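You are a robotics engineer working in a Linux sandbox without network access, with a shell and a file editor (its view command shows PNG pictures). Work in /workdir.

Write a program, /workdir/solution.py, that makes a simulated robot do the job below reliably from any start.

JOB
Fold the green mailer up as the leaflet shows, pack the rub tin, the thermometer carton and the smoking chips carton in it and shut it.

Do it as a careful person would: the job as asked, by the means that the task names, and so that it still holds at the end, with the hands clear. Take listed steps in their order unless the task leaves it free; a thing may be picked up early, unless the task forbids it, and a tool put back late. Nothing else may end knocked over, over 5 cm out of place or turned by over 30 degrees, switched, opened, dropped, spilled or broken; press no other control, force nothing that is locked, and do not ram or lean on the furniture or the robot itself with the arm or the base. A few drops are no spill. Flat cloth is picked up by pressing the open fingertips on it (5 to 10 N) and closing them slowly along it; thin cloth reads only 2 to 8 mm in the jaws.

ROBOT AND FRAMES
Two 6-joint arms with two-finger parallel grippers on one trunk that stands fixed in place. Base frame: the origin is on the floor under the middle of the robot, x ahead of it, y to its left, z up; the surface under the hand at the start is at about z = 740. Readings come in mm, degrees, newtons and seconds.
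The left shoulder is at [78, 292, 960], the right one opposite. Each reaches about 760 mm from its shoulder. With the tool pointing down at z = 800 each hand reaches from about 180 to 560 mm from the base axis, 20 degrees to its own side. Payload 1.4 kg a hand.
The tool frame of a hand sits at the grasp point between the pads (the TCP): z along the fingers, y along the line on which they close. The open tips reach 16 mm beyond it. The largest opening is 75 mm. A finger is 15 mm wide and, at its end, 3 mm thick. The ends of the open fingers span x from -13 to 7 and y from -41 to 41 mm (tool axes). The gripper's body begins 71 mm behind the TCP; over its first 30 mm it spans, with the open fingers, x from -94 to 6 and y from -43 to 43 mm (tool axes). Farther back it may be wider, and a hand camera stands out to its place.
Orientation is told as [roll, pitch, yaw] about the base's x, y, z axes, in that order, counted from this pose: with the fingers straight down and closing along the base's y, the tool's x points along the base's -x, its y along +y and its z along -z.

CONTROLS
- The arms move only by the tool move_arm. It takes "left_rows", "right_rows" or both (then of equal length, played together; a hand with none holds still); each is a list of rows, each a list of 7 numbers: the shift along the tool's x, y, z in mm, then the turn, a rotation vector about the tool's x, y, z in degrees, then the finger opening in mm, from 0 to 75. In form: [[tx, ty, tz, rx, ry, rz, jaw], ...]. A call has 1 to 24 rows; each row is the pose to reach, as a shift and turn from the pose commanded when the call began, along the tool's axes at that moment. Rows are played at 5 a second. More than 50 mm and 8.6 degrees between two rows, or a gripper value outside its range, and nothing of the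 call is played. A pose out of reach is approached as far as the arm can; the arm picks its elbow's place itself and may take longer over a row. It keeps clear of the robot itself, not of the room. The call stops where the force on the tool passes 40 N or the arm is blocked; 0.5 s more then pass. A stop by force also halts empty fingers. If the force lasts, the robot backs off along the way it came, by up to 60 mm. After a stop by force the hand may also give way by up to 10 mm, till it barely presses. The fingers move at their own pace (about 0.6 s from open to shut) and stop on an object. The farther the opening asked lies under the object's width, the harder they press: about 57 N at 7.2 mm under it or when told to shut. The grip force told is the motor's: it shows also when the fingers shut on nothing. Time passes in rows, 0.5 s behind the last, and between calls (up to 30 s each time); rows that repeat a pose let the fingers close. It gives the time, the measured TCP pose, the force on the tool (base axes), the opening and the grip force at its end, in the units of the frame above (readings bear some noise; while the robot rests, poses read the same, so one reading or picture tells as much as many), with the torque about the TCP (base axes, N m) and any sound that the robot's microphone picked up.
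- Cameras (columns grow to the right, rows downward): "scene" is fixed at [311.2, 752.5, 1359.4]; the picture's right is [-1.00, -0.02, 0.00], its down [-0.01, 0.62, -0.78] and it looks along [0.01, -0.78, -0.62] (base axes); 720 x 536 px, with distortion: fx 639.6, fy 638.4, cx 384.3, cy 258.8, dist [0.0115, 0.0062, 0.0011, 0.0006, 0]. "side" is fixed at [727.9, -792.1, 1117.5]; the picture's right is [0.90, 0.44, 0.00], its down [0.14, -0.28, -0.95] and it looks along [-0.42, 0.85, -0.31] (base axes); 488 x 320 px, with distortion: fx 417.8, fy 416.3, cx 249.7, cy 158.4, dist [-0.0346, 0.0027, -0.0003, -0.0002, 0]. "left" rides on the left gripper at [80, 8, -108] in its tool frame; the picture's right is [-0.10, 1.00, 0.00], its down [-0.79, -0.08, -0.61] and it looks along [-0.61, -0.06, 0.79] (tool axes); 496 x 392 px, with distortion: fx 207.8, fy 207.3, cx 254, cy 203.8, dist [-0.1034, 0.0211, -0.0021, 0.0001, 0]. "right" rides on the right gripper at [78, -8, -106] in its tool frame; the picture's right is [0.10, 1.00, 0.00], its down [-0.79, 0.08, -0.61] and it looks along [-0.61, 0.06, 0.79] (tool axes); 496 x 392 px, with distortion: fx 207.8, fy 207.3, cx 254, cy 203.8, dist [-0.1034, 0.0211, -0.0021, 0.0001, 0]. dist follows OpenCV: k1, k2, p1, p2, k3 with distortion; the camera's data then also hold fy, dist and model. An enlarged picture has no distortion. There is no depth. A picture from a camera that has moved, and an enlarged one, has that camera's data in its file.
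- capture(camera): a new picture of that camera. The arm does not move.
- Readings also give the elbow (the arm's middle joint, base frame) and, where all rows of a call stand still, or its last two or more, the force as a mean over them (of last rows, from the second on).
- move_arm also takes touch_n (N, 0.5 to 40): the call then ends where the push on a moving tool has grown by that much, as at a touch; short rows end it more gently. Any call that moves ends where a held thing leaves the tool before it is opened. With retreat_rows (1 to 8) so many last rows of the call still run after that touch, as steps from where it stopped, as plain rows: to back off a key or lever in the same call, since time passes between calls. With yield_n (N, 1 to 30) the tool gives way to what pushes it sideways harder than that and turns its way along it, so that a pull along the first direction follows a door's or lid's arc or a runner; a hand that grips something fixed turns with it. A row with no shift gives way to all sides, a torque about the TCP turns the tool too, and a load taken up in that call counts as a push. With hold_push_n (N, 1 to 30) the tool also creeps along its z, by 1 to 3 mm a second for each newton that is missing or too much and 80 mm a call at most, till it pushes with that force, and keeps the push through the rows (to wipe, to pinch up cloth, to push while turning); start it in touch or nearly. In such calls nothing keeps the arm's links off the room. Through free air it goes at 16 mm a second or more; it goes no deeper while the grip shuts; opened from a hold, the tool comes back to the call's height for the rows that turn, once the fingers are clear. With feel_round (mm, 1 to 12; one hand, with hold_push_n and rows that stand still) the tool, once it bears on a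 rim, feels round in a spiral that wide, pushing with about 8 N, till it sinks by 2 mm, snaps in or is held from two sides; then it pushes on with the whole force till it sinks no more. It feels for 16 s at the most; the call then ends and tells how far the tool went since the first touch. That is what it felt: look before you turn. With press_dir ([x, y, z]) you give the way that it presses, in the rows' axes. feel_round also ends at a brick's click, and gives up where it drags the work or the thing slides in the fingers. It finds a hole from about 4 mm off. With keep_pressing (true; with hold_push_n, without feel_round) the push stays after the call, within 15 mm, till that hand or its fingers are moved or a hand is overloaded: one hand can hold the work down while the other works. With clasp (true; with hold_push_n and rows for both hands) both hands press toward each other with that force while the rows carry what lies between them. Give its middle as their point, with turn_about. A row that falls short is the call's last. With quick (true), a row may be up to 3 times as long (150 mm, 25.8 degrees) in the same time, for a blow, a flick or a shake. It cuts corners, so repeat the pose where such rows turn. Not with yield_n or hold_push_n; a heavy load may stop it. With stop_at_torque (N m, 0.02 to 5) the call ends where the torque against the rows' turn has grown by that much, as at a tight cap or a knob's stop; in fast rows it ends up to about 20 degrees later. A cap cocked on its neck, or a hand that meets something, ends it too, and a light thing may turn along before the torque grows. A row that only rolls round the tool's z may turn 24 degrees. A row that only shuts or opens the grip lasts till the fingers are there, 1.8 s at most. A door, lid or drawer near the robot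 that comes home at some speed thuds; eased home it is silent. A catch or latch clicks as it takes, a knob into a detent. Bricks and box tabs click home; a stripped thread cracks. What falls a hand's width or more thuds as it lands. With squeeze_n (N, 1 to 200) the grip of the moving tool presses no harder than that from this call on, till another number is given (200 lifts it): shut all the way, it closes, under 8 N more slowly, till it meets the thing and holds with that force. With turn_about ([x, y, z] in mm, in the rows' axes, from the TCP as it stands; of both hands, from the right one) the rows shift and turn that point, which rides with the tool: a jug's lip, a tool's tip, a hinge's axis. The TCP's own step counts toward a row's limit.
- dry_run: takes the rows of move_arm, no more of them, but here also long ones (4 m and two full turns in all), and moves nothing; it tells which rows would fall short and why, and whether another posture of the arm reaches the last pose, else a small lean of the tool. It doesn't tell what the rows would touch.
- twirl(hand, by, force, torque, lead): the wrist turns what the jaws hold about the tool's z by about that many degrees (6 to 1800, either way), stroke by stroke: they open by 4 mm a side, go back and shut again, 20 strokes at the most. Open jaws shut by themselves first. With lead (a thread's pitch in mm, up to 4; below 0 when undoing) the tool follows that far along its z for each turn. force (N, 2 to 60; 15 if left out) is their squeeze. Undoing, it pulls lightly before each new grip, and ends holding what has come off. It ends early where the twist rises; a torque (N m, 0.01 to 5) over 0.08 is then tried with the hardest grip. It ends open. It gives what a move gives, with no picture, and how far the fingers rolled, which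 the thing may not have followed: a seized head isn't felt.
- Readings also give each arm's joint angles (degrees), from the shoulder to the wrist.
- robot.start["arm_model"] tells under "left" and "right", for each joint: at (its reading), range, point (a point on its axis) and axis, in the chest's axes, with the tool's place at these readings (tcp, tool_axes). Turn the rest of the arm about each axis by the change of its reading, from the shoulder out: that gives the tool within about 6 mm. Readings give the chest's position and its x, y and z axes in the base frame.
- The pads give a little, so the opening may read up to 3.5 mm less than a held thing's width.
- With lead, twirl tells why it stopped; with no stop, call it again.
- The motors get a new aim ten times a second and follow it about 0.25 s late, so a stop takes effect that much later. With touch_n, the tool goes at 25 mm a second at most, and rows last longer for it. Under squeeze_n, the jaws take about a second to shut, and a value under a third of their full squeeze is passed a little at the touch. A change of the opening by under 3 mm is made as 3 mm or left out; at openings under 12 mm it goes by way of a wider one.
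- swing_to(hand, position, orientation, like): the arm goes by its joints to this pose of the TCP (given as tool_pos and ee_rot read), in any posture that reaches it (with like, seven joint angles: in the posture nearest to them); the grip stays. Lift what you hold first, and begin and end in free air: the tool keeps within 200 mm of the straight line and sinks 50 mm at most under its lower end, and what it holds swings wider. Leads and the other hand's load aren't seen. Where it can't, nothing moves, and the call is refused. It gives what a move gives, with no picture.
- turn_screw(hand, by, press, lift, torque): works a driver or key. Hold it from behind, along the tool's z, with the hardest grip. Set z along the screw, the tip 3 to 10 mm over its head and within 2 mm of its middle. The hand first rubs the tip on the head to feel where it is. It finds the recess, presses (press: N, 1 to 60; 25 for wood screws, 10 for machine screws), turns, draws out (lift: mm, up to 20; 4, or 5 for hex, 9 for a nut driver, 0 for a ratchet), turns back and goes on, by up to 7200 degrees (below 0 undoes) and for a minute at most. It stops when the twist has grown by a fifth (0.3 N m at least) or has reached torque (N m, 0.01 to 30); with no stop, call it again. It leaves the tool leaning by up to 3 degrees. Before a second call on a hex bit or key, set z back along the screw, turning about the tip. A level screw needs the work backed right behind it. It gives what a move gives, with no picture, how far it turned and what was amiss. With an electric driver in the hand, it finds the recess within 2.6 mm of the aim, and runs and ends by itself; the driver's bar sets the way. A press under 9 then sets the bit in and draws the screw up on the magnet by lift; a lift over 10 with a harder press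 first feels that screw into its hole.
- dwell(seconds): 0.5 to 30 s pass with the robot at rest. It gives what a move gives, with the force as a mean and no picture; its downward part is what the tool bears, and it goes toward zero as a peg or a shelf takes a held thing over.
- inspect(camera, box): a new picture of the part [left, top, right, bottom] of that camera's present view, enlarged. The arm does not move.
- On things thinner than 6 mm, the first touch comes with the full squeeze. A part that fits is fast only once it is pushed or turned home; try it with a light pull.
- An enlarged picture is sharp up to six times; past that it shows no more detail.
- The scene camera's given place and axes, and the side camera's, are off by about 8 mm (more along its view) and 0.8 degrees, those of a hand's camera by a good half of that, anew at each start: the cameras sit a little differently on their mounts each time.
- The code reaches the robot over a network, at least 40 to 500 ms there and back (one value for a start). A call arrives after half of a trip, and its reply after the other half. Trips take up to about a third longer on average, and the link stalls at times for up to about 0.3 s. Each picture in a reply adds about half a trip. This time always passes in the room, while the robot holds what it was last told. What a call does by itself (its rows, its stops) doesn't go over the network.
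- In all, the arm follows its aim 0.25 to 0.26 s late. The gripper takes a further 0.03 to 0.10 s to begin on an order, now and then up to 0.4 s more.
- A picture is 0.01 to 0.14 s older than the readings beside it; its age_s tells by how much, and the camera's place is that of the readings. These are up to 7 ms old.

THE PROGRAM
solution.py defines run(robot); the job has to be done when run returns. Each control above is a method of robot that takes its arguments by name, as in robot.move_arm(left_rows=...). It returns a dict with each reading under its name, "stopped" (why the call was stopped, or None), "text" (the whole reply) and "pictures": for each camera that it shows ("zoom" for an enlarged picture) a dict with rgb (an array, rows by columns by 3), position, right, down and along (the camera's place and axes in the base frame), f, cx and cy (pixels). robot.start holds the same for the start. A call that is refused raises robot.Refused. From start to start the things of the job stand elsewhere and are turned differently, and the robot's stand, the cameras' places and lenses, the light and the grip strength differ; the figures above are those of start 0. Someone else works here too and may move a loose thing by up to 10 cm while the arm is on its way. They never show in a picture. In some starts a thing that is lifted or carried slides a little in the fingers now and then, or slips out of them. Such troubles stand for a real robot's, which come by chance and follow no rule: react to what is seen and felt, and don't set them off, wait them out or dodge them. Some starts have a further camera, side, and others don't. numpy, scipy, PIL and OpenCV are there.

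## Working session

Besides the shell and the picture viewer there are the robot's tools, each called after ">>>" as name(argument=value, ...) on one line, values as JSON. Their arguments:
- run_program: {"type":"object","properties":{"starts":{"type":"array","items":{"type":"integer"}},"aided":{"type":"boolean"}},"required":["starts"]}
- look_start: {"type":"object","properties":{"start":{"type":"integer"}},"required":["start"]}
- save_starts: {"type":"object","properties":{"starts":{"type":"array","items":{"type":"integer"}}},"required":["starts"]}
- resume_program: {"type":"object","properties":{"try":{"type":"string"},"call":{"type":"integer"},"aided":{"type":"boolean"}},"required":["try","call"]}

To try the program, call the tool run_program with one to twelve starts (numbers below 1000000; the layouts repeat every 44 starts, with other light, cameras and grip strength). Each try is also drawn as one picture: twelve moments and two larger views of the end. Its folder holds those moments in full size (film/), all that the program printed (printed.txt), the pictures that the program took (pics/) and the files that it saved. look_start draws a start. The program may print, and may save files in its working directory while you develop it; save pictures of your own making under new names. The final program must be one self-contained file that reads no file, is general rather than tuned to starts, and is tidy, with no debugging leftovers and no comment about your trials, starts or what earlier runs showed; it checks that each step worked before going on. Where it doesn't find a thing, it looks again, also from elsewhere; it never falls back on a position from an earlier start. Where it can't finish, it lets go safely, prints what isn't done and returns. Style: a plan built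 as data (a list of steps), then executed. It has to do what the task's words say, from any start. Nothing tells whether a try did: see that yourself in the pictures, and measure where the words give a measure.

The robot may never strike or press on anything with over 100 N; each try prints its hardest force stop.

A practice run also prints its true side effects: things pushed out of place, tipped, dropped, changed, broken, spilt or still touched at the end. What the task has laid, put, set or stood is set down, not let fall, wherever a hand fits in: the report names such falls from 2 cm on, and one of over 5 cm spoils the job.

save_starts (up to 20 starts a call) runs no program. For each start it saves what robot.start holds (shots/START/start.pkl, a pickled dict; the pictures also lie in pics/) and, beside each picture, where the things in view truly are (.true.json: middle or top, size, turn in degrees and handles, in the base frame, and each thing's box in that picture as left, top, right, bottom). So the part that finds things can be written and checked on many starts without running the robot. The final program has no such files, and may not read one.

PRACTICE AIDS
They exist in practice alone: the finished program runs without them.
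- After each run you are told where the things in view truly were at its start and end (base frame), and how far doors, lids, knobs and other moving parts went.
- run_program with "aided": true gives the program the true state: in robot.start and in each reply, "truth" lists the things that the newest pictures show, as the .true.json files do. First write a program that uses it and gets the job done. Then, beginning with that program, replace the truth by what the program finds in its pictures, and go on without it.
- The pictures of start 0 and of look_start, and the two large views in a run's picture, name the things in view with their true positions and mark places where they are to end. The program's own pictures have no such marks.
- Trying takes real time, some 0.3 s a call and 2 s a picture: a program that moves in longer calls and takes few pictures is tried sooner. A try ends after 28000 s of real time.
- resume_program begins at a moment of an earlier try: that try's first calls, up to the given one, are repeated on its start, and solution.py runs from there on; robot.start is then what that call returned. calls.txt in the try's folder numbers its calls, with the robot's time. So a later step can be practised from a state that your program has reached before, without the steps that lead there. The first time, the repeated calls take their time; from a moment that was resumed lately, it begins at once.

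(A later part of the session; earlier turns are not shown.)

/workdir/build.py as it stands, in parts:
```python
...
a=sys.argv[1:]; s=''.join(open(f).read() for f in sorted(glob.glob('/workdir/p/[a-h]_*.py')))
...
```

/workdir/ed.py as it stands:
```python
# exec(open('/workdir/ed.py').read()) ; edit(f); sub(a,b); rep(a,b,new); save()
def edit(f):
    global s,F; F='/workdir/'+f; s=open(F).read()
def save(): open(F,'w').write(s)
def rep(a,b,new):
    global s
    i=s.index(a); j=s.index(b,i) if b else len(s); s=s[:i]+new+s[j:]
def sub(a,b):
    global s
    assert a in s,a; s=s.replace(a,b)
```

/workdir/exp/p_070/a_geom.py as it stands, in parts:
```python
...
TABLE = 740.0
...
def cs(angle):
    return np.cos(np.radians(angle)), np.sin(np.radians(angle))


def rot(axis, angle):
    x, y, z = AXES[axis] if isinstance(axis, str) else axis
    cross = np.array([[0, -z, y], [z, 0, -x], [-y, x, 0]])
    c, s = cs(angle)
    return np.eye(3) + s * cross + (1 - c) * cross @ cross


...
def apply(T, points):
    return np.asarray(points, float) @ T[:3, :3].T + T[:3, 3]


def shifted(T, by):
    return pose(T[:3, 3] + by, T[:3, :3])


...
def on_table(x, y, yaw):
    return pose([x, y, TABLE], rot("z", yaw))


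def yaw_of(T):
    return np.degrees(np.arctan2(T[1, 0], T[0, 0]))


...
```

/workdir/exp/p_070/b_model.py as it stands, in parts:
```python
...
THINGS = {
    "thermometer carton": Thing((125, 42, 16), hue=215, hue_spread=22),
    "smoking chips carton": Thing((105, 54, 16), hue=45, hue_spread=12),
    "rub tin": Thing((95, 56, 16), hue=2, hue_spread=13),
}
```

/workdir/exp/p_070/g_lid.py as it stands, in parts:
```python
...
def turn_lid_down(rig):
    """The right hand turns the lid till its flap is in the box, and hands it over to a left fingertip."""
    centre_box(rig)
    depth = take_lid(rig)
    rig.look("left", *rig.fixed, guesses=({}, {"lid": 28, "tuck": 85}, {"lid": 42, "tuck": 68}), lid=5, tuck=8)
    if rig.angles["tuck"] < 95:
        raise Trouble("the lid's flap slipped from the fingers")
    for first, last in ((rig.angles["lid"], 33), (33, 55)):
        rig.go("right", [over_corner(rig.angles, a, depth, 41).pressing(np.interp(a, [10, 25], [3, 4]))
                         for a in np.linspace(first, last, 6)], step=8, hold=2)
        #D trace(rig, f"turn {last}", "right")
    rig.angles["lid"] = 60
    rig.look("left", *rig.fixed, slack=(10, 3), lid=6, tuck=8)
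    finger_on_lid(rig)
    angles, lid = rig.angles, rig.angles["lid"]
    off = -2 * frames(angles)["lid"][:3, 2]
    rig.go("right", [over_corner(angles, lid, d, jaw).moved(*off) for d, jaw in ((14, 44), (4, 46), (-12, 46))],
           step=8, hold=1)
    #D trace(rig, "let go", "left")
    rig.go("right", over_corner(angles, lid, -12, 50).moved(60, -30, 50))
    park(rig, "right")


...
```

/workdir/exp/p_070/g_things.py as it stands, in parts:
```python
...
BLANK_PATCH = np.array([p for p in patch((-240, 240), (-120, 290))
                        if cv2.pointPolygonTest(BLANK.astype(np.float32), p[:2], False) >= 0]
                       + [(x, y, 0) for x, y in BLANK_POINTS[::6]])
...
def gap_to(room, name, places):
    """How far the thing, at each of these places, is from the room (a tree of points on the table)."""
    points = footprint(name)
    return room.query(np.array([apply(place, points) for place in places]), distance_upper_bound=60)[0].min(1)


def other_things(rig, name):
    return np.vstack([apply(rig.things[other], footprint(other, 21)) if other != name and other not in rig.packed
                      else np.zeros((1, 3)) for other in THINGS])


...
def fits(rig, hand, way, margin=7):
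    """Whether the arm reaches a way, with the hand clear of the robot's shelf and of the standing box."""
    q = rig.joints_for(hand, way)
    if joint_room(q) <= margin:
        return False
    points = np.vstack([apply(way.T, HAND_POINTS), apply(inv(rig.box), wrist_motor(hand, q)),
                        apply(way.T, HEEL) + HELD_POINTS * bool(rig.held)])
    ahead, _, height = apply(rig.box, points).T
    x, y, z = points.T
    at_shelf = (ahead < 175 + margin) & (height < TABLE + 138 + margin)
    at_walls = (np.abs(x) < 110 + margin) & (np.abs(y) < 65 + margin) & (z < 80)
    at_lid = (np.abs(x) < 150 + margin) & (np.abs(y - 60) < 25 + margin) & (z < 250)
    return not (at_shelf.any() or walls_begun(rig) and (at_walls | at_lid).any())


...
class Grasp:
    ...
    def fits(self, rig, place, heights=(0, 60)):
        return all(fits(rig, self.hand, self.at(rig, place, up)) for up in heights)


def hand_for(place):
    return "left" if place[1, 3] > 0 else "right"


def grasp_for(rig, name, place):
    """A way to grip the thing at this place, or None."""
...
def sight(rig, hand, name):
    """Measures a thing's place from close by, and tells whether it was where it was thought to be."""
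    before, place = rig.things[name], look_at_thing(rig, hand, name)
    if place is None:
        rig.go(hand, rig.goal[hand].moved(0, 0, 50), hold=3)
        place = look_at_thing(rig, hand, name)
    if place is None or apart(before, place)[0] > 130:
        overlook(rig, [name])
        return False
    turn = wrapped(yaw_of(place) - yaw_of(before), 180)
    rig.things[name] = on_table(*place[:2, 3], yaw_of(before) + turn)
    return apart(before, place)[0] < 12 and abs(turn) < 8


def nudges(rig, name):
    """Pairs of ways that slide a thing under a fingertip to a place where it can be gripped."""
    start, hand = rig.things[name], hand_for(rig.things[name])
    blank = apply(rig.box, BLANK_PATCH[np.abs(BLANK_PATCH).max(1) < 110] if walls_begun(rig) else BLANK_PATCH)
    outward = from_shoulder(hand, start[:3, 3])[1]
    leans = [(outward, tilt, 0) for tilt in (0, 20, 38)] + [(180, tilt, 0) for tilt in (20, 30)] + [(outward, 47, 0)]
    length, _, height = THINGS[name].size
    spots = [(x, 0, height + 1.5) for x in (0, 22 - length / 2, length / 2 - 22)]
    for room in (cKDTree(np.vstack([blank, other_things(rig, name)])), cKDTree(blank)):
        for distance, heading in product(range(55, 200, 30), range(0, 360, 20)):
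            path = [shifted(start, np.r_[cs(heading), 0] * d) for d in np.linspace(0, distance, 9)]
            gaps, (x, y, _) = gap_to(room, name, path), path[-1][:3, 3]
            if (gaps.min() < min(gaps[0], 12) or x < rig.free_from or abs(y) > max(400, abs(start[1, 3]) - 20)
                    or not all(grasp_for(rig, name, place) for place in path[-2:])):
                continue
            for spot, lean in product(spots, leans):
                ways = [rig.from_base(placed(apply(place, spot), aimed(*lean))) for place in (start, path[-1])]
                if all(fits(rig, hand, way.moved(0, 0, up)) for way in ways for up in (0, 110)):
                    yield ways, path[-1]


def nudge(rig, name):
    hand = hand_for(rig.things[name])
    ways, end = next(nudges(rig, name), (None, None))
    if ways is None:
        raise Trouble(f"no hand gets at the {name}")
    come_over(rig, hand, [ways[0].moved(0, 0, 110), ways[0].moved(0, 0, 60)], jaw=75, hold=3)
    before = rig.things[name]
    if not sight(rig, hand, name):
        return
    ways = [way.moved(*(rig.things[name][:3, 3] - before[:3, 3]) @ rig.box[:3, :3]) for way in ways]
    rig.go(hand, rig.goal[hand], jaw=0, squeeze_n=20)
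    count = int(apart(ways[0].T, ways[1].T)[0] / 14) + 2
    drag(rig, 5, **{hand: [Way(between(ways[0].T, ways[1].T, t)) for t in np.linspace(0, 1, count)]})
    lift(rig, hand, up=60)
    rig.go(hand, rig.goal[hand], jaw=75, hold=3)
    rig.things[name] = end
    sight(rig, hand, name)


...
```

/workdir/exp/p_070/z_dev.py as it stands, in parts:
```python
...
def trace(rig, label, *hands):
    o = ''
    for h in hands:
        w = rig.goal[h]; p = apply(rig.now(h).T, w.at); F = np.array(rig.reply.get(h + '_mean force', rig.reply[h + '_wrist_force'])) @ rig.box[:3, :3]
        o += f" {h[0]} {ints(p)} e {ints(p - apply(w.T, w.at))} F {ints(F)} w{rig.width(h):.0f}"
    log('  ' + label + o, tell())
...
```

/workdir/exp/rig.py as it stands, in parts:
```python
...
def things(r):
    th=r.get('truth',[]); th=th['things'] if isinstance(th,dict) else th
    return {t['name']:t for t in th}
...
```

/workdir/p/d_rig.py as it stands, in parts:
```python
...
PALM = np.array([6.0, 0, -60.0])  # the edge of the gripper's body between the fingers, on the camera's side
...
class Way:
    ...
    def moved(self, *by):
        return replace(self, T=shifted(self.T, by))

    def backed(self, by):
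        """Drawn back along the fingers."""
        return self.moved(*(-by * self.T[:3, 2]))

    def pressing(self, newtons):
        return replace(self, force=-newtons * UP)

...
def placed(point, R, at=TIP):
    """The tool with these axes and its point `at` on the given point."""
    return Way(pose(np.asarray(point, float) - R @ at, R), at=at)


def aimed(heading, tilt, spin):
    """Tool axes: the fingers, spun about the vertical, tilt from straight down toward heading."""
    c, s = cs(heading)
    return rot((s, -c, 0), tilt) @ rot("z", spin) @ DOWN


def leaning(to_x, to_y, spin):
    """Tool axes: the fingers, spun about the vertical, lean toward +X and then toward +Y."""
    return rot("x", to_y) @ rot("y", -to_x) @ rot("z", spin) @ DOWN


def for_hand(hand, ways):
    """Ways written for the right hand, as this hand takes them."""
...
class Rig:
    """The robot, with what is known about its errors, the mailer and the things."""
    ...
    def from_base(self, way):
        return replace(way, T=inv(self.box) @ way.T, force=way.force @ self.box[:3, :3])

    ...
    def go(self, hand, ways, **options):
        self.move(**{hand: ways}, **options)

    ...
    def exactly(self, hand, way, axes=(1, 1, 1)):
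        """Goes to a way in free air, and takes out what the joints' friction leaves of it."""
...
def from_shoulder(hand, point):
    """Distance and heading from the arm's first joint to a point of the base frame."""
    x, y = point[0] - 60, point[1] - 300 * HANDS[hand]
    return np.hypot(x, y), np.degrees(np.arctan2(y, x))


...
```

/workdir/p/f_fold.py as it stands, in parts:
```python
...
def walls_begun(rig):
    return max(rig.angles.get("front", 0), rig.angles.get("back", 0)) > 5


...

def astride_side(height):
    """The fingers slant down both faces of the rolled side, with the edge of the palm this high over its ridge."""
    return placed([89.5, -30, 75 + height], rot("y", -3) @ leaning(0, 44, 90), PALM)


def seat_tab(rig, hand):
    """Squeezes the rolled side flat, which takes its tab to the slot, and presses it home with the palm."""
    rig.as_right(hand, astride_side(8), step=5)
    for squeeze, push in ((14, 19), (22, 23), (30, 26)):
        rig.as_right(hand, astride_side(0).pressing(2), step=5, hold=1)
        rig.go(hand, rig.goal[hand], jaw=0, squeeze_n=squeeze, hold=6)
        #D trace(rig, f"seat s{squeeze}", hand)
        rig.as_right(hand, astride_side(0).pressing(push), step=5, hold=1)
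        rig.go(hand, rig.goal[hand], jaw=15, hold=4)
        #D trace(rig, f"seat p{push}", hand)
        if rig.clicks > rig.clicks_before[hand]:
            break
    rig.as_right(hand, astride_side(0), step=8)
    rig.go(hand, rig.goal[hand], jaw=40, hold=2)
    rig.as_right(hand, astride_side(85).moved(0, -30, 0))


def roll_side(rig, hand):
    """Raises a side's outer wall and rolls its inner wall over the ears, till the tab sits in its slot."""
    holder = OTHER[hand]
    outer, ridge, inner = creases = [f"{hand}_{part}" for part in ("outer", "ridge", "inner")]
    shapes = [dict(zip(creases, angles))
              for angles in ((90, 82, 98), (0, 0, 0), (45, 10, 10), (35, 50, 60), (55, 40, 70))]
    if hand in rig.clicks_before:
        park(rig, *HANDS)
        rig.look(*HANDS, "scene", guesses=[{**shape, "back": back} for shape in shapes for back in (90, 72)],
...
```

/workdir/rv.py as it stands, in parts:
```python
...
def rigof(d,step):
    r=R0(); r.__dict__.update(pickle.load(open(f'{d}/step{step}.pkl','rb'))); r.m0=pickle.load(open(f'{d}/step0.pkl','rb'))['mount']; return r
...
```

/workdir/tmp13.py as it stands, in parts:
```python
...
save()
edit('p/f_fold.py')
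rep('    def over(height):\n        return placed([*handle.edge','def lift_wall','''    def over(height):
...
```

```bash
cd /workdir && cat > e1.py <<'EOF'
exec(open('/workdir/ed.py').read())
edit('p/g_things.py')
sub('''    at_shelf = (ahead < 175 + margin) & (height < TABLE + 138 + margin)
''','''    at_shelf = (ahead < 175 + margin) & (height > TABLE + 45) & (height < TABLE + 138 + margin)
''')
sub('''        rig.go(hand, rig.goal[hand].moved(0, 0, 50), hold=3)
        place = look''','''        rig.go(hand, rig.goal[hand].backed(50), hold=3)
        place = look''')
rep('def nudges(rig, name):','def nudge(rig, name):','''def fingertip_on(rig, place, spot, lean):
    return rig.from_base(placed(apply(place, spot), aimed(*lean, 0)))


def touches(rig, hand, name):
    """The spots on a thing's top that a fingertip gets to, each with the heading and tilt of the hand."""
    place, (length, width, height) = rig.things[name], THINGS[name].size
    outward = from_shoulder(hand, place[:3, 3])[1]
    leans = [(outward, 0), (outward, 20), (outward, 38), (180, 20), (180, 35), (outward, 47)]
    leans += product((150, 210, 120, 240), (20, 35))
    spots = [(x * (length / 2 - 22), y * (width / 2 - 14), height + 1.5) for y, x in product((0, -1, 1), repeat=2)]
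    return [(spot, lean) for spot, lean in product(spots, leans)
            if all(fits(rig, hand, fingertip_on(rig, place, spot, lean).backed(by)) for by in (0, 55, 110))]


def nudges(rig, name):
    """Pairs of ways that slide a thing under a fingertip to a place where it can be gripped."""
    start, hand = rig.things[name], hand_for(rig.things[name])
    blank = apply(rig.box, BLANK_PATCH[np.abs(BLANK_PATCH).max(1) < 110] if walls_begun(rig) else BLANK_PATCH)
    possible = touches(rig, hand, name)
    for room in (cKDTree(np.vstack([blank, other_things(rig, name)])), cKDTree(blank)):
        for distance, heading in product(range(55, 230, 30), range(0, 360, 20)):
            path = [shifted(start, np.r_[cs(heading), 0] * d) for d in np.linspace(0, distance, 9)]
            gaps, (x, y, _) = gap_to(room, name, path), path[-1][:3, 3]
            if (gaps.min() < min(gaps[0], 12) or x < rig.free_from or abs(y) > max(400, abs(start[1, 3]) - 20)
                    or not all(grasp_for(rig, name, place) for place in path[-2:])):
                continue
            for touch in possible:
                first, last = (fingertip_on(rig, place, *touch) for place in (start, path[-1]))
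                if all(fits(rig, hand, last.moved(0, 0, up)) for up in (0, 110)):
                    yield (first, last), path[-1]


''')
sub('''[ways[0].moved(0, 0, 110), ways[0].moved(0, 0, 60)]''','''[ways[0].backed(110), ways[0].backed(60)]''')
save()
EOF
python3 e1.py; cat > tmp44.py <<'EOF'
from rv import *
r=rigof('runs/070_start87',20); rig=Rig.__new__(Rig); rig.__dict__.update(dict(held=None),**r.__dict__)
n='rub tin'; print(rig.free_from, rig.free_to, yaw_of(rig.box))
for x in (135,150,165,181,200,220):
    o=[]
    for y,yaw in ((60,0),(150,90),(234,128),(234,90),(330,0),(330,90),(420,45),(-234,90),(-420,90)):
        rig.things[n]=on_table(x,y,yaw); t=time.time(); w,e=next(nudges(rig,n),(None,None))
        o.append('None' if w is None else f"t{int(np.degrees(np.arccos(-w[0].T[2,2]))+.5)}>{int(e[0,3])},{int(e[1,3])}"); o[-1]+=f'/{time.time()-t:.0f}s'
    print(x,*o)
EOF
python3 tmp44.py
```

```text
270.0 663.5116433259238 -53.46989667461262
135 None/0s None/0s t35>310,234/0s None/0s None/0s None/0s None/0s None/0s None/0s
150 None/0s None/0s t35>325,234/0s t35>295,234/0s t20>355,330/0s t35>295,330/0s t35>314,360/0s t35>286,-184/0s t35>286,-370/0s
165 None/0s t20>273,189/0s t35>310,234/0s t35>280,234/0s t20>340,330/0s t35>280,330/0s t35>301,370/0s t35>280,-234/0s t35>273,-380/0s
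181 None/0s t20>289,189/0s t20>289,273/0s t20>296,234/0s t20>326,330/0s t20>296,330/0s t20>317,370/0s t20>296,-234/0s t20>289,-380/0s
200 None/0s t20>279,179/0s t20>315,234/0s t20>285,234/0s t20>345,330/0s t20>285,330/0s t20>308,380/0s t20>285,-234/0s t20>279,-390/0s
220 None/0s t20>277,249/0s t20>305,234/0s t20>275,234/0s t20>335,330/0s t20>275,330/0s t20>299,390/0s t20>275,-234/0s t20>299,-390/0s
```

```bash
cd /workdir && for s in 53 87 61 66; do echo == $s; grep -A3 "seat s14" runs/070_start$s/log.txt | grep "seat\|STOP" | cut -c1-120; done; grep -c . runs/070_start53/calls.txt
```

```text
== 53
  seat s14 r 87,-41,75 e -3,-11,0 F 1,-4,7 w10 {y=2 yaw=-88 rwt=70 riw=110}
  seat p19 r 86,-44,69 e -4,-14,-6 F 1,-6,23 w15 {rwt=80 riw=99}
  seat s14 l -86,-37,75 e 3,-7,0 F 0,-3,6 w9 {x=451 liw=110}
  seat p19 l -86,-40,70 e 4,-10,-5 F 1,-4,20 w15 {lfe=90 liw=109}
  seat s22 l -86,-38,74 e 3,-8,-1 F 0,-4,5 w9 {yaw=-92 liw=111}
  seat p23 l -85,-41,69 e 4,-11,-6 F 0,-5,24 w15 {liw=108}
  seat s14 l -89,-35,74 e 0,-5,-1 F -1,-3,3 w10 {lwt=80 liw=100}
  seat p19 l -88,-37,69 e 2,-7,-6 F 2,-2,17 w14 {lwt=92 liw=87}
== 87
  seat s14 r 86,-34,78 e -4,-4,3 F 0,-4,6 w9 {rwt=70 riw=110}
  seat p19 r 86,-38,74 e -4,-8,-1 F 1,-4,22 w15 {rwt=85 riw=95}
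  seat s14 l -86,-41,76 e 3,-11,1 F 0,-5,6 w9 {x=439 yaw=-93 lwt=71}
  STOP stopped in row 18 (left hand): the arm was blocked; the commanded pose is now the measured one
  seat s14 l -90,-42,75 e 0,-12,0 F -2,-4,6 w10 {x=434 y=-14 yaw=-94 liw=100 lwt=81}
  seat p19 l -88,-45,69 e 2,-15,-6 F -1,-6,23 w15 {liw=95 lwt=84}
== 61
  seat s14 r 86,-38,74 e -3,-8,-1 F 0,-3,4 w9 {x=441 y=5 yaw=-86 rfe=90 riw=109 rbe=90}
  seat p19 r 85,-40,70 e -5,-10,-5 F 0,-4,20 w15 {rwt=76 riw=104}
  seat s22 r 87,-37,74 e -3,-7,-1 F 0,-4,5 w9 {rwt=78}
  seat s14 l -86,-31,77 e 3,-1,2 F -1,-3,4 w9 {x=442 yaw=-91 lfe=90 liw=111}
  seat p19 l -85,-34,72 e 4,-4,-3 F 2,0,18 w15 {lwt=93 liw=86}
== 66
  seat s14 r 87,-38,77 e -2,-8,2 F 1,-4,8 w10 {x=440 rbe=90 rwt=73 rfe=90}
  seat p19 r 87,-41,73 e -2,-11,-2 F 2,-6,24 w15 {rwt=84 riw=96}
  seat s14 l -85,-41,75 e 4,-11,0 F 0,-5,6 w9 {x=440 y=-2 yaw=-93 liw=110 lbe=90 lfe=90}
  seat p19 l -84,-44,70 e 5,-14,-5 F 0,-7,22 w15 {lwt=79 liw=100}
  seat s22 l -86,-40,74 e 4,-10,-1 F 0,-5,6 w9 {}
817
```

```bash
cd /workdir && cat > e1.py <<'EOF'
exec(open('/workdir/ed.py').read())
edit('p/f_fold.py')
rep('def astride_side(height):','def roll_side(rig, hand):','''def seat_tab(rig, hand):
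    """Squeezes the rolled side flat, which takes its tab to the slot, and presses it home with the palm.

    The fingers slant down both faces of the side, so that the edge of the palm lies across its ridge.
    """
    above = for_hand(hand, placed([89.5, -26, 83], rot("y", -3) @ leaning(0, 45, 90), PALM))
    rig.go(hand, above, step=5)
    rig.exactly(hand, above, axes=(0, 1, 0))
    on_ridge = rig.goal[hand].moved(0, 0, -8)
    for squeeze, push in ((14, 17), (22, 21)):
        rig.go(hand, on_ridge.pressing(2), step=5, hold=1)
        rig.go(hand, rig.goal[hand], jaw=0, squeeze_n=squeeze, hold=6)
        #D trace(rig, f"seat s{squeeze}", hand)
        rig.go(hand, on_ridge.pressing(push), step=7, hold=1)
        rig.go(hand, rig.goal[hand], jaw=15, hold=4)
        #D trace(rig, f"seat p{push}", hand)
        if rig.clicks > rig.clicks_before[hand]:
            break
    rig.go(hand, above.moved(0, 0, -8), step=8)
    rig.go(hand, rig.goal[hand], jaw=40, hold=2)
    rig.go(hand, above.moved(0, -34, 77))


''')
save()
edit('p/g_lid.py')
sub('''.moved(60, -30, 50))''','''.moved(65, -20, 55))''')
save()
EOF
python3 e1.py; for seed in 1 2; do WATCH='housing|plate|root|cam|shelf|forearm' timeout 280 python3 loc2.py "x=430,y=0,yaw=-90,free=800,fw=90,bw=90,rfe=88,rbe=88,lfe=88,lbe=88,rlw=-6,llw=-6" 15 16 seed=$seed > o$seed.txt 2>&1 & done; wait; cut -c1-150 o1.txt | tail -22;  cut -c1-150 o2.txt | tail -22; grep -h "short by" runs/070*/log.txt | cut -c1-220
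```

```text
  roll 7 l -42,-7,61 e -1,-2,-1 F -2,-1,4 w54 {l=-2 lfe=90 lbe=90 low=90 lwt=93 liw=13} <Rhousing|tf:.4>
    HIT ['roll_side:1644'] {'Rhousing|tf': 0.5}
   >> sound: click l <Rhousing|tf:.5>
  roll 10 l -85,-2,27 e 1,3,8 F -2,-1,8 w14 {x=441 lwt=90 liw=90}
    HIT ['roll_side:1646', 'seat_tab:1607'] {'Rhousing|tf': 0.4, 'Lroot+|low': 3.6}
    HIT ['roll_side:1646', 'seat_tab:1608', 'exactly:811'] {'Lroot+|low': 2.7, 'Rhousing|tf': 0.3}
    HIT ['roll_side:1646', 'seat_tab:1608', 'exactly:811'] {'Lroot+|low': 3.2}
    HIT ['roll_side:1646', 'seat_tab:1608', 'exactly:811'] {'Lroot+|low': 2.7}
    HIT ['roll_side:1646', 'seat_tab:1611'] {'Lroot+|low': 4.1}
    HIT ['roll_side:1646', 'seat_tab:1612'] {'Lroot+|low': 15.7, 'Rhousing|tf': 0.4}
  seat s14 l -85,-24,74 e 4,-8,-1 F -3,-6,5 w10 {x=451 y=-8 yaw=-92} <Rhousing|tf:.4 Lroot+|low:16>
    HIT ['roll_side:1646', 'seat_tab:1614'] {'Lroot+|low': 13.1, 'Rhousing|tf': 0.4, 'Lroot-|liw': 2.2}
    HIT ['roll_side:1646', 'seat_tab:1615'] {'Lroot+|low': 8.7, 'Lroot-|liw': 1.9, 'Lplate|lwt': 18.2}
  seat p17 l -87,-23,68 e 3,-7,-7 F 1,0,16 w15 {x=457 y=-10 fw=88} <Lroot+|low:9 Rhousing|tf:.4 Lroot-|liw:2 Lplate|lwt:18>
    HIT ['roll_side:1646', 'seat_tab:1619'] {'Lplate|lwt': 16.0, 'Rhousing|tf': 0.3}
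    HIT ['roll_side:1646', 'seat_tab:1620'] {'Rhousing|tf': 0.3}
    HIT ['roll_side:1646', 'seat_tab:1621'] {'Rhousing|tf': 0.3}
    HIT ['roll_side:1647', 'park:906'] {'Rhousing|tf': 1.1}
    HIT ['roll_side:1648', 'unclamp:1436'] {'Rhousing|tf': 0.6}
## 17 straighten the back wall t=122 {x=437 y=-6 yaw=-88 lwt=89} <Lplate|lwt:16 Rhousing|tf:.6>
END {x=437 y=-6 yaw=-88 fw=89 bw=91 rfe=90 rbe=90 rlw=-6 row=89 rwt=89 riw=89 lfe=90 lbe=90 llw=-6 low=89 lwt=89 liw=89}
real 31 sim 122
   >> sound: click l <Rhousing|tf:.4>
  roll 10 l -87,-2,28 e -1,3,9 F -2,-2,9 w14 {x=442 lwt=90 liw=91}
    HIT ['roll_side:1646', 'seat_tab:1607'] {'Lroot+|low': 5.1}
    HIT ['roll_side:1646', 'seat_tab:1608', 'exactly:811'] {'Lroot+|low': 4.5}
    HIT ['roll_side:1646', 'seat_tab:1608', 'exactly:811'] {'Lroot+|low': 4.5}
    HIT ['roll_side:1646', 'seat_tab:1608', 'exactly:811'] {'Lroot+|low': 4.4}
    HIT ['roll_side:1646', 'seat_tab:1608', 'exactly:811'] {'Lroot+|low': 4.4}
    HIT ['roll_side:1646', 'seat_tab:1611'] {'Lroot+|low': 5.6}
    HIT ['roll_side:1646', 'seat_tab:1612'] {'Lroot+|low': 16.3}
  seat s14 l -87,-23,76 e 3,-7,1 F -3,-6,6 w11 {x=455 y=-6 yaw=-93} <Lroot+|low:16>
    HIT ['roll_side:1646', 'seat_tab:1614'] {'Lroot+|low': 16.5, 'Rhousing|tf': 0.3}
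    HIT ['roll_side:1646', 'seat_tab:1615'] {'Lroot+|low': 11.9, 'Lplate|lwt': 26.8}
  seat p17 l -88,-24,68 e 1,-8,-7 F 0,-1,17 w15 {x=457 fw=88 liw=89} <Lroot+|low:12 Rhousing|tf:.3 Lplate|lwt:27>
    HIT ['roll_side:1646', 'seat_tab:1619'] {'Lplate|lwt': 17.1}
    HIT ['roll_side:1646', 'seat_tab:1621'] {'Rhousing|tf': 0.2}
    HIT ['roll_side:1647', 'park:906'] {'Rhousing|tf': 0.2}
    HIT ['roll_side:1648', 'unclamp:1436'] {'Rhousing|tf': 0.4}
    HIT ['roll_side:1648', 'unclamp:1437'] {'Rhousing|tf': 0.2}
    HIT ['roll_side:1648', 'unclamp:1438'] {'Rhousing|tf': 0.3}
## 17 straighten the back wall t=123 {x=441 y=-2 yaw=-90} <Lplate|lwt:17 Rhousing|tf:.3>
END {x=441 y=-2 yaw=-90 fw=89 bw=90 rfe=90 rbe=90 rlw=-6 row=89 rwt=89 riw=89 lfe=90 lbe=90 llw=-6 low=89 lwt=89 liw=89}
real 30 sim 123
  STOP right hand out of reach, approached as far as the arm can: row 6 (row 6: the arm would meet the robot's body; short by 5.0 mm and 1.0 degrees)
  STOP right hand out of reach, approached as far as the arm can: row 6 (row 6: the arm would meet the robot's body; short by 5.0 mm and 1.0 degrees)
  STOP right hand out of reach, approached as far as the arm can: row 6 (row 6: the arm would meet the robot's body; short by 5.0 mm and 1.0 degrees)
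```

```bash
cd /workdir && cat > e1.py <<'EOF'
exec(open('/workdir/ed.py').read())
edit('p/f_fold.py')
rep('def seat_tab(rig, hand):','def roll_side(rig, hand):','''def seat_tab(rig, hand):
    """Squeezes the rolled side flat, which takes its tab to the slot, and presses it home with the palm.

    The fingers slant down both faces of the side, so that the edge of the palm lies across its ridge.
    """
    on_ridge = for_hand(hand, placed([89.5, -19, 75], rot("y", -3) @ leaning(0, 44, 90), PALM))
    rig.go(hand, on_ridge.moved(0, 0, 8), step=5)
    for squeeze, push in ((14, 17), (22, 21)):
        rig.go(hand, on_ridge.pressing(2), step=5, hold=1)
        rig.go(hand, rig.goal[hand], jaw=0, squeeze_n=squeeze, hold=6)
        #D trace(rig, f"seat s{squeeze}", hand)
        rig.go(hand, on_ridge.pressing(push), step=7, hold=1)
        rig.go(hand, rig.goal[hand], jaw=15, hold=4)
        #D trace(rig, f"seat p{push}", hand)
        if rig.clicks > rig.clicks_before[hand]:
            break
    rig.go(hand, on_ridge, step=8)
    rig.go(hand, rig.goal[hand], jaw=40, hold=2)
    rig.go(hand, on_ridge.moved(0, -41, 85))


''')
save()
EOF
python3 e1.py; ./build.py dev from=070_start53:15 until=17; cat build.py | head -40
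```

```text
resume 070_start53 call ['410']
2387 lines
#!/usr/bin/env python3
# build.py final | dev [until=N] [from=RUNDIR:STEP] [extra.py]   (prints the call number to resume from)
import sys,re,glob,base64,py_compile
a=sys.argv[1:]; s=''.join(open(f).read() for f in sorted(glob.glob('/workdir/p/[a-h]_*.py')))
if a[0]=='final': s=re.sub(r'(?m)^ *#D.*\n','',s)
else:
    s=re.sub(r'(?m)^( *)#D ?',r'\1',s)+open('/workdir/p/z_dev.py').read()
    for x in a[1:]:
        if x.startswith('until='): s+=f'UNTIL={x[6:]}\n'
        elif x.startswith('first='): s+=f'FIRST={x[6:]}\n'
        elif x.startswith('from='):
            d,k=x[5:].split(':'); d=glob.glob(f'/workdir/runs/{d}')[0]; s+=f"STATE={base64.b64encode(open(f'{d}/step{k}.pkl','rb').read())!r}\n"
            t=float(re.search(rf'(?m)^## {k} .* t=([\d.]+)',open(d+'/log.txt').read())[1])
            print('resume',d.split('/')[-1],'call',[l.split()[0] for l in open(d+'/calls.txt') if len(l.split())>1 and re.match(r'[\d.]+$',l.split()[1]) and abs(float(l.split()[1])-t)<.051])
        else: s+=open(x).read()
open('/workdir/solution.py','w').write(s); py_compile.compile('/workdir/solution.py',doraise=True); print(len(s.split('\n')),'lines')
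```

>>> resume_program(try="070_start53", call=410, aided=true)

```text
start 53: the program ran to its end; ended at 858 s after 80 calls; force stops 0; side effects: none; picture: runs/071_start53/film.png
truly, at the start (base frame, mm): green mailer middle [403.0, -127.0, 741.0], turned -66.0 degrees; rub tin middle [395.0, 237.0, 748.0], turned 178.0 degrees; green mailer inside top [407.0, -125.0, 743.0], turned -66.0 degrees; thermometer carton middle [482.0, -491.0, 748.0], turned 115.0 degrees; smoking chips carton middle [588.0, 225.0, 748.0], turned -146.0 degrees; green mailer front wall middle [325.0, -163.0, 741.0], turned to 0.0 degrees (shut 90.0, open 0.0); green mailer left front ear middle [279.0, -60.0, 741.0], turned to -0.0 degrees (shut 90.0, open 0.0); green mailer right front ear middle [372.0, -265.0, 741.0], turned to -0.0 degrees (shut 90.0, open 0.0); green mailer left outer wall middle [350.0, -10.0, 741.0], turned to -0.0 degrees (shut 90.0, open 0.0); green mailer right outer wall middle [457.0, -245.0, 741.0], turned to -0.0 degrees (shut 90.0, open 0.0); control knob middle [495.0, 488.0, 756.0], turned -65.0 degrees; green mailer left wall top middle [334.0, 26.0, 741.0], turned to -0.0 degrees (shut 90.0, open 0.0); green mailer back wall middle [483.0, -91.0, 741.0], turned to -0.0 degrees (shut 90.0, open 0.0); green mailer right wall top middle [473.0, -280.0, 741.0], turned to -0.0 degrees (shut 90.0, open 0.0); green mailer left back ear middle [435.0, 11.0, 741.0], turned to 0.0 degrees (shut 90.0, open 0.0); green mailer left inner wall middle [318.0, 60.0, 741.0], turned to -0.0 degrees (shut 90.0, open 0.0)
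truly, at the end (base frame, mm): green mailer middle [449.0, -4.0, 741.0], turned -91.0 degrees; rub tin middle [357.0, 380.0, 748.0], turned 90.0 degrees; green mailer inside top [453.0, -4.0, 743.0], turned -91.0 degrees; thermometer carton middle [482.0, -491.0, 748.0], turned 115.0 degrees; smoking chips carton middle [462.0, 403.0, 748.0], turned -180.0 degrees; green mailer right lid wing middle [500.0, -113.0, 862.0], turned to -4.5 degrees (shut 90.0, open 0.0); green mailer right wall top middle [448.0, -94.0, 812.0], turned to 93.2 degrees (shut 90.0, open 0.0); green mailer left lid wing middle [504.0, 103.0, 862.0], turned to -6.0 degrees (shut 90.0, open 0.0); green mailer left wall top middle [451.0, 86.0, 812.0], turned to 92.7 degrees (shut 90.0, open 0.0); green mailer right front ear middle [419.0, -94.0, 775.0], turned to 89.5 degrees (shut 90.0, open 0.0); green mailer right outer wall middle [448.0, -98.0, 777.0], turned to 89.6 degrees (shut 90.0, open 0.0); green mailer right inner wall middle [448.0, -91.0, 778.0], turned to 86.2 degrees (shut 90.0, open 0.0); green mailer left front ear middle [422.0, 86.0, 775.0], turned to 89.5 degrees (shut 90.0, open 0.0); green mailer left outer wall middle [451.0, 89.0, 777.0], turned to 89.6 degrees (shut 90.0, open 0.0); green mailer right back ear middle [476.0, -95.0, 775.0], turned to 89.5 degrees (shut 90.0, open 0.0); green mailer left inner wall middle [451.0, 82.0, 778.0], turned to 86.7 degrees (shut 90.0, open 0.0)
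truly, parts that move: green mailer front wall turns from 90 (shut) to 0 (open) degrees: 0 at the start, 0 to 163 on the way, 90.1 at the end; green mailer left front ear turns from 90 (shut) to 0 (open) degrees: -0 at the start, -78.8 to 163.2 on the way, 89.5 at the end; green mailer right front ear turns from 90 (shut) to 0 (open) degrees: -0 at the start, -78.8 to 163.7 on the way, 89.5 at the end; green mailer left outer wall turns from 90 (shut) to 0 (open) degrees: -0 at the start, -1.7 to 90.4 on the way, 89.6 at the end; green mailer right outer wall turns from 90 (shut) to 0 (open) degrees: -0 at the start, -4.5 to 90.4 on the way, 89.6 at the end; green mailer left wall top turns from 90 (shut) to 0 (open) degrees: -0 at the start, -0.3 to 99 on the way, 92.7 at the end; green mailer back wall turns from 90 (shut) to 0 (open) degrees: -0 at the start, -0 to 153.6 on the way, 90.5 at the end; green mailer right wall top turns from 90 (shut) to 0 (open) degrees: -0 at the start, -0.1 to 98.9 on the way, 93.2 at the end
```

```bash
cd /workdir && grep "seat\|STOP\|TROUBLE\|click" runs/071_start53/log.txt | cut -c1-130; ./build.py dev from=070_start87:20r until=21
```

```text
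  STOP stopped in row 9 (right hand): the held thing left the tool; the commanded pose is now the measured one
  seat s14 r 84,-23,77 e -5,-4,2 F -1,-2,5 w11 {x=452 y=4 yaw=-87 rfe=90 rwt=69 riw=110 rbe=90}
   >> heard: click
  seat p17 r 83,-25,71 e -6,-6,-4 F -2,-2,17 w15 {rwt=94 riw=86}
  STOP stopped in row 10 (left hand): the held thing left the tool; the commanded pose is now the measured one
  seat s14 l -84,-21,76 e 5,-2,1 F 0,-2,3 w9 {x=451 liw=111}
   >> heard: click
  seat p17 l -83,-23,70 e 7,-4,-5 F 2,-1,16 w15 {lwt=93 liw=86}
resume 070_start87 call ['663']
2387 lines
```

>>> resume_program(try="070_start87", call=663, aided=true)

```text
start 87: the program ran to its end; ended at 1482 s after 97 calls; force stops 0; side effects: none; picture: runs/072_start87/film.png
truly, at the start (base frame, mm): green mailer middle [275.0, 15.0, 741.0], turned -118.0 degrees; rub tin middle [223.0, 328.0, 748.0], turned 130.0 degrees; green mailer inside top [278.0, 13.0, 743.0], turned -118.0 degrees; thermometer carton middle [379.0, -288.0, 748.0], turned -85.0 degrees; smoking chips carton middle [442.0, 333.0, 748.0], turned 3.0 degrees; green mailer left inner wall middle [372.0, 196.0, 741.0], turned to -0.0 degrees (shut 90.0, open 0.0); green mailer back wall middle [352.0, -26.0, 741.0], turned to -0.0 degrees (shut 90.0, open 0.0); green mailer right back ear middle [297.0, -125.0, 741.0], turned to 0.0 degrees (shut 90.0, open 0.0); green mailer left wall top middle [354.0, 163.0, 741.0], turned to -0.0 degrees (shut 90.0, open 0.0); green mailer left outer wall middle [336.0, 129.0, 741.0], turned to -0.0 degrees (shut 90.0, open 0.0); green mailer left front ear middle [253.0, 155.0, 741.0], turned to -0.0 degrees (shut 90.0, open 0.0); green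 mailer lid middle [427.0, -66.0, 741.0], turned to -0.0 degrees (shut 90.0, open 0.0); green mailer right lid wing middle [375.0, -161.0, 741.0], turned to 0.0 degrees (shut 90.0, open 0.0); green mailer right outer wall middle [214.0, -98.0, 741.0], turned to -0.0 degrees (shut 90.0, open 0.0); green mailer right wall top middle [196.0, -133.0, 741.0], turned to -0.0 degrees (shut 90.0, open 0.0); green mailer left back ear middle [404.0, 74.0, 741.0], turned to 0.0 degrees (shut 90.0, open 0.0)
truly, at the end (base frame, mm): green mailer middle [435.0, -9.0, 741.0], turned -92.0 degrees; rub tin middle [435.0, -7.0, 783.0], turned 89.0 degrees; smoking chips carton middle [435.0, -9.0, 767.0], turned -92.0 degrees; green mailer left lid wing middle [492.0, 97.0, 862.0], turned to -4.8 degrees (shut 90.0, open 0.0); green mailer right lid wing middle [487.0, -119.0, 862.0], turned to -7.1 degrees (shut 90.0, open 0.0); green mailer left wall top middle [437.0, 81.0, 813.0], turned to 83.7 degrees (shut 90.0, open 0.0); green mailer right wall top middle [432.0, -99.0, 813.0], turned to 84.2 degrees (shut 90.0, open 0.0); green mailer left outer wall middle [437.0, 84.0, 777.0], turned to 89.6 degrees (shut 90.0, open 0.0); green mailer right outer wall middle [432.0, -102.0, 777.0], turned to 89.6 degrees (shut 90.0, open 0.0); green mailer left inner wall middle [437.0, 77.0, 779.0], turned to 95.7 degrees (shut 90.0, open 0.0); green mailer right inner wall middle [432.0, -95.0, 779.0], turned to 95.2 degrees (shut 90.0, open 0.0); green mailer right back ear middle [461.0, -100.0, 776.0], turned to 89.5 degrees (shut 90.0, open 0.0); green mailer tuck flap middle [488.0, -11.0, 944.0], turned to -1.1 degrees (shut 90.0, open 0.0); green mailer lid middle [487.0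, -11.0, 862.0], turned to -0.3 degrees (shut 90.0, open 0.0); green mailer front wall middle [384.0, -7.0, 777.0], turned to 90.8 degrees (shut 90.0, open 0.0); green mailer back wall middle [486.0, -11.0, 777.0], turned to 89.8 degrees (shut 90.0, open 0.0)
truly, parts that move: green mailer left inner wall turns from 90 (shut) to 0 (open) degrees: -0 at the start, -0 to 111 on the way, 95.7 at the end; green mailer back wall turns from 90 (shut) to 0 (open) degrees: -0 at the start, -0 to 161.5 on the way, 89.8 at the end; green mailer right back ear turns from 90 (shut) to 0 (open) degrees: 0 at the start, -72.3 to 166.2 on the way, 89.5 at the end; green mailer left wall top turns from 90 (shut) to 0 (open) degrees: -0 at the start, -0.3 to 98.9 on the way, 83.7 at the end; green mailer left outer wall turns from 90 (shut) to 0 (open) degrees: -0 at the start, -1.1 to 90.4 on the way, 89.6 at the end; green mailer left front ear turns from 90 (shut) to 0 (open) degrees: -0 at the start, -78.8 to 168.6 on the way, 89.5 at the end; green mailer lid turns from 90 (shut) to 0 (open) degrees: -0 at the start, -0.4 to 12 on the way, -0.3 at the end; green mailer right lid wing turns from 90 (shut) to 0 (open) degrees: 0 at the start, -26.5 to 33 on the way, -7.1 at the end
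```

```bash
cd /workdir && cut -c1-150 runs/072_start87/log.txt
```

```text
## 20 pack the rub tin t=1326.3 {x=433 y=-6 yaw=-56 llw=-5 lwt=84 lbe=90 low=90 liw=95 lfe=90 rwt=85 rfe=90 rlw=-7 the=436,-1,751,-55,0 smo=432,-8,767
  look lrss 1487/76 e -10,7,2 d 1,0,0 0,-1,2 -3,1,0 -1,1,-2 l=-0 {fw=90 riw=95}
  near rub None None {bw=90 row=90}
  near rub None None {}
  things rub -14,0,-3 {}
  near rub 6.2 -23,-4,4 {}
  drag 10/9 0 1 l -267,22,18 e -1,0,1 F 0,0,0 w0 {rub=290,224,748,128,0}
  near rub 3.1 -20,3,2 {}
  near rub 3.2 -21,3,2 {}
  drag 5/4 0 1 l -242,52,18 e -1,1,0 F 0,0,0 w0 {rub=332,219,748,128,0}
  near rub 3.1 -21,4,2 {}
  detour 320,260 320,260 0 0
  near rub 2.8 -15,1,2 {}
  gripped l -247,41,7 e 0,1,2 F 0,0,1 w56 {}
  held 3,1,0 20 {rub=329,220,783,128,1}
  detour 320,260 320,260 0 0
  look lr 589/88 e -7,4,1 d -1,1,-2 1,-1,2 l=0 {rub=332,95,839,123,6}
  held 3,2,-1 20 {rub=419,-13,836,123,6}
  down l -9,-2,42 e -3,-4,0 F -3,-1,3 w56 {rbe=90 smo=432,-8,768,-57,5 rub=429,-8,784,123,5}
  near rub 3.9 -7,5,1 {smo=432,-8,767,-57,0 rub=431,-7,783,123,0}
## 21 turn the box back t=1450.2 {}
  look lrss 1433/64 e -9,8,2 d 1,-1,0 0,-1,1 -2,1,0 0,1,-2 l=0 {}
  look lrss 1187/19 e -8,8,2 d 0,-1,0 1,0,0 -1,0,-1 0,1,-2 l=1 fw=89 {x=435 y=-9 yaw=-92 the=442,-6,751,-90,0 smo=435,-9,767,-92,0 rub=435,-7,783,89,0
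## 22 bend the lid's flap t=1479.8 {}
END 1479.8 {x=435 y=-9 yaw=-92 llw=-5 lwt=84 lbe=90 low=90 liw=96 lfe=90 rwt=84 rfe=90 rlw=-7 fw=91 riw=95 bw=90 row=90 rbe=90}
```

```bash
cd /workdir && rm -rf exp/p_072 && cp -r p exp/p_072 && ./build.py final && awk 'length>120{print FILENAME": "FNR": "length}' solution.py; python3 - <<'EOF'
import ast,re
src=open('/workdir/solution.py').read(); t=ast.parse(src)
names=[]
for n in t.body:
    if isinstance(n,(ast.FunctionDef,ast.ClassDef)):
        names.append(n.name)
        if isinstance(n,ast.ClassDef): names+=[m.name for m in n.body if isinstance(m,ast.FunctionDef)]
    elif isinstance(n,ast.Assign):
        names+=[x.id for tg in n.targets for x in ast.walk(tg) if isinstance(x,ast.Name)]
    elif isinstance(n,(ast.Import,ast.ImportFrom)): names+=[a.asname or a.name for a in n.names]
print([n for n in names if len(re.findall(r'\b'+n+r'\b',src))<2])
# unused locals / args
for f in ast.walk(t):
    if isinstance(f,ast.FunctionDef):
        st={x.id for x in ast.walk(f) if isinstance(x,ast.Name) and isinstance(x.ctx,ast.Store)}|{a.arg for a in f.args.args+f.args.kwonlyargs}
        ld={x.id for x in ast.walk(f) if isinstance(x,ast.Name) and isinstance(x.ctx,ast.Load)}
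        u=st-ld-{'_','self'}
        if u: print(f.name,u)
EOF
sed -n 80,165p p/a_geom.py; cat p/b_model.py
```

```text
2282 lines
solution.py: 896: 121
solution.py: 1187: 121
solution.py: 1942: 122
solution.py: 2122: 121
[]
    return pose(A[:3, 3] * (1 - t) + B[:3, 3] * t, A[:3, :3] @ turn[:3, :3])


def apart(A, B):
    """Distance and angle between two poses."""
    return np.linalg.norm(A[:3, 3] - B[:3, 3]), np.linalg.norm(rotvec(A[:3, :3].T @ B[:3, :3]))


def on_table(x, y, yaw):
    return pose([x, y, TABLE], rot("z", yaw))


def yaw_of(T):
    return np.degrees(np.arctan2(T[1, 0], T[0, 0]))


def wrapped(angle, period=360):
    return (angle + period / 2) % period - period / 2


def keyed(t, keys):
    """The columns of a table of key values, read at t in its first column."""
    keys = np.array(keys, float)
    return [np.interp(t, keys[:, 0], column) for column in keys.T[1:]]


# ---------------------------------------------------------------- the arms

LIMITS = np.array([[-148, 173], [-88, 118], [2, 175], [-88, 88], [2, 178], [-118, 118]], float)
STRAIGHT = np.array([0, 0, 90, 90, 90, 0.0])
STIFFNESS = np.array([75, 75, 75, 12, 10, 9.0])  # N m per radian
USUAL_SAG = np.array([0, -2, 1, -2, 0, 0.0])  # true joint angles less their readings


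def chain(hand, q):
    """The tool's pose at the joint angles q, and a point and the axis of each joint."""
    s = HANDS[hand]
    points = np.array([[60, 300 * s, 919], [80, 300 * s, 960], [80, 300 * s, 1224],
                       [325, 300 * s, 1284], [325, 300 * s, 1210], [325, 300 * s, 1210]], float)
    axes = np.array([[0, 0, -s], [0, 1, 0], [0, 1, 0], [0, 1, 0], [s, 0, 0], [0, 0, s]], float)
    T, joints = np.eye(4), []
    for point, axis, angle in zip(points, axes, q - STRAIGHT):
        joints.append((apply(T, point), T[:3, :3] @ axis))
        T = T @ turned(rot(axis, angle), point)
    return T @ pose([281, 300 * s, 1043.7], DOWN), joints


def forward(hand, q):
    return chain(hand, q)[0]


def inverse(hand, T):
    """The joint angles for a pose of the tool, or None if it is too far away."""
    s = HANDS[hand]
    wrist = apply(T, [-44, 0, -166.3]) - [60, 300 * s, 960]
    heading = np.degrees(np.arctan2(wrist[1], wrist[0]))
    out, across, up = T[:3, 2] @ rot("z", heading)
    pitch = np.degrees(np.arctan2(up, out))
    target = np.array([np.hypot(*wrist[:2]) - 20, wrist[2]]) - 74 * np.array(cs(pitch))
    upper, lower, span = 264, np.hypot(245, 60), np.linalg.norm(target)
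    cosine = (upper ** 2 + span ** 2 - lower ** 2) / (2 * upper * span)
    if abs(cosine) > 1:
        return None
    first = np.degrees(np.arctan2(target[1], target[0]) + np.arccos(cosine))
    rest = target - upper * np.array(cs(first))
    second = np.degrees(np.arctan2(rest[1], rest[0]) - np.arctan2(60, 245))
    q = np.array([-s * heading, 90 - first, first - second, wrapped(second - pitch),
                  90 + s * np.degrees(np.arcsin(across)), 0.0])
    q[5] = -s * yaw_of(inv(forward(hand, q)) @ T)
    return q


def joint_room(q):
    """How far the joint nearest to its limit is from it."""
    return -99.0 if q is None else min((q - LIMITS[:, 0]).min(), (LIMITS[:, 1] - q).min())


def read_pose(reply, hand):
    roll, pitch, yaw = reply[hand + "_ee_rot"]
    return pose(reply[hand + "_tool_pos"], rot("z", yaw) @ rot("y", pitch) @ rot("x", roll) @ DOWN)


def read_joints(reply, hand):
    return np.array(reply[hand + "_joint angles"], float)[[0, 1, 3, 4, 5, 6]]


# ---------------------------------------------------------------- the mailer and the things

def mirrored_outline(points):
    return [(-x, y) for x, y in points[::-1]]


def both_halves(points):
    return points + mirrored_outline(points)


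@dataclass
class Panel:
    parent: Optional[str]
    hinge: tuple  # a point on the crease, in the flat blank
    outward: tuple  # the way from the crease into the panel
    outline: list


def make_panels():
    tuck = [(77.7, 222.2), (77.2, 268.4), (75.7, 276), (71.4, 282.7), (65, 287), (57.3, 288.6)]
    panels = {
        "bottom": Panel(None, (), (), both_halves([(93.2, -51.5), (93.2, 51.5)])),
        "front": Panel("bottom", (0, -51.5), (0, -1), both_halves([(90, -123), (90, -51.5)])),
        "back": Panel("bottom", (0, 51.5), (0, 1), both_halves([(90, 51.5), (90, 122.5)])),
        "lid": Panel("back", (0, 122.5), (0, 1), both_halves([(82, 122.5), (82, 222.2)])),
        "tuck": Panel("lid", (0, 222.2), (0, 1), both_halves(tuck)),
    }
    ear = [(90, 55.1), (133.8, 55.1), (137.5, 59), (137.5, 105.5), (112.6, 119.6), (90, 121.3)]
    wing = [(82, 125.2), (96.7, 128.4), (110.4, 134.8), (127.8, 148.7), (144.2, 168.8),
            (144.2, 194.8), (82, 217.3)]
    for side, s in (("right", 1), ("left", -1)):
        for name, parent, outline in (
                ("front_ear", "front", [(x, -y) for x, y in ear[::-1]]),
                ("back_ear", "back", ear),
                ("wing", "lid", wing),
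                ("outer", "bottom", [(93.2, -53), (164.3, -53), (164.3, 53), (93.2, 53)]),
                ("ridge", side + "_outer", [(164.3, -49.2), (171.2, -49), (171.2, 49), (164.3, 49.2)]),
                ("inner", side + "_ridge", [(171.2, -49), (240.5, -45.9), (240.5, 45.9), (171.2, 49)])):
            panels[f"{side}_{name}"] = Panel(parent, (s * outline[0][0], 0), (s, 0),
                                             outline if s > 0 else mirrored_outline(outline))
    return panels


PANELS = make_panels()
BLANK = np.array(both_halves([
    (0.1, -112.6), (4, -113.4), (7.4, -115.6), (9.7, -119), (10.5, -123), (91, -123), (91, -121.3),
    (112.6, -119.6), (137.5, -105.5), (137.5, -59), (133.8, -55.1), (133.8, -53), (165.4, -53),
    (165.4, -49.2), (240.5, -45.9), (240.5, 45.9), (165.4, 49.2), (165.4, 53), (133.8, 53),
    (133.8, 55.1), (137.5, 59), (137.5, 105.5), (112.6, 119.6), (91, 121.3), (91, 123.7),
    (82.8, 123.7), (82.8, 125.4), (96.7, 128.4), (110.4, 134.8), (127.8, 148.7), (144.2, 168.8),
    (144.2, 194.8), (83, 217), (83, 223.7), (77.8, 223.7), (77.2, 268.4), (75.7, 276),
    (71.4, 282.7), (65, 287), (57.3, 288.6)]))
BLANK_RIM = np.c_[BLANK, np.zeros(len(BLANK))]
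BLANK_MIDDLE = np.array([0, 48.0, 0])  # of the smallest circle round the blank


def frames(angles):
    """For each panel, the motion that takes it from the flat blank to its folded place."""
    out = {}
    for name, panel in PANELS.items():
        if panel.parent is None:
            out[name] = np.eye(4)
        else:
            fold = rot((panel.outward[1], -panel.outward[0], 0), angles.get(name, 0))
            out[name] = out[panel.parent] @ turned(fold, np.r_[panel.hinge, 1.5])
    return out


def on_panel(angles, name, x, y, z=0.0):
    """Where a point of the flat blank is at these angles, and its panel's inward normal."""
    F = frames(angles)[name]
    return apply(F, [x, y, z]), F[:3, 2]


def along_outline(outline, step):
    """Evenly spread points of an outline, with their outward normals."""
    points, normals = [], []
    for a, b in zip(outline, np.roll(outline, -1, 0)):
        length = np.linalg.norm(b - a)
        count = max(1, round(length / step))
        points += [a + (b - a) * (i + 0.5) / count for i in range(count)]
        normals += [np.array([b[1] - a[1], a[0] - b[0]]) / length] * count
    return np.array(points), np.array(normals)


@dataclass
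class Thing:
    size: tuple
    hue: float
    hue_spread: float

    def corners(self):
        """Of the thing in its own frame, which lies under its middle with x along it."""
        length, width, height = self.size
        return np.array([[x * length / 2, y * width / 2, z * height]
                         for z in (0, 1) for x, y in ((-1, -1), (1, -1), (1, 1), (-1, 1))])


# In the order of packing: the narrowest goes lowest, where the fingers have least room.
THINGS = {
    "thermometer carton": Thing((125, 42, 16), hue=215, hue_spread=22),
    "smoking chips carton": Thing((105, 54, 16), hue=45, hue_spread=12),
    "rub tin": Thing((95, 56, 16), hue=2, hue_spread=13),
}
```

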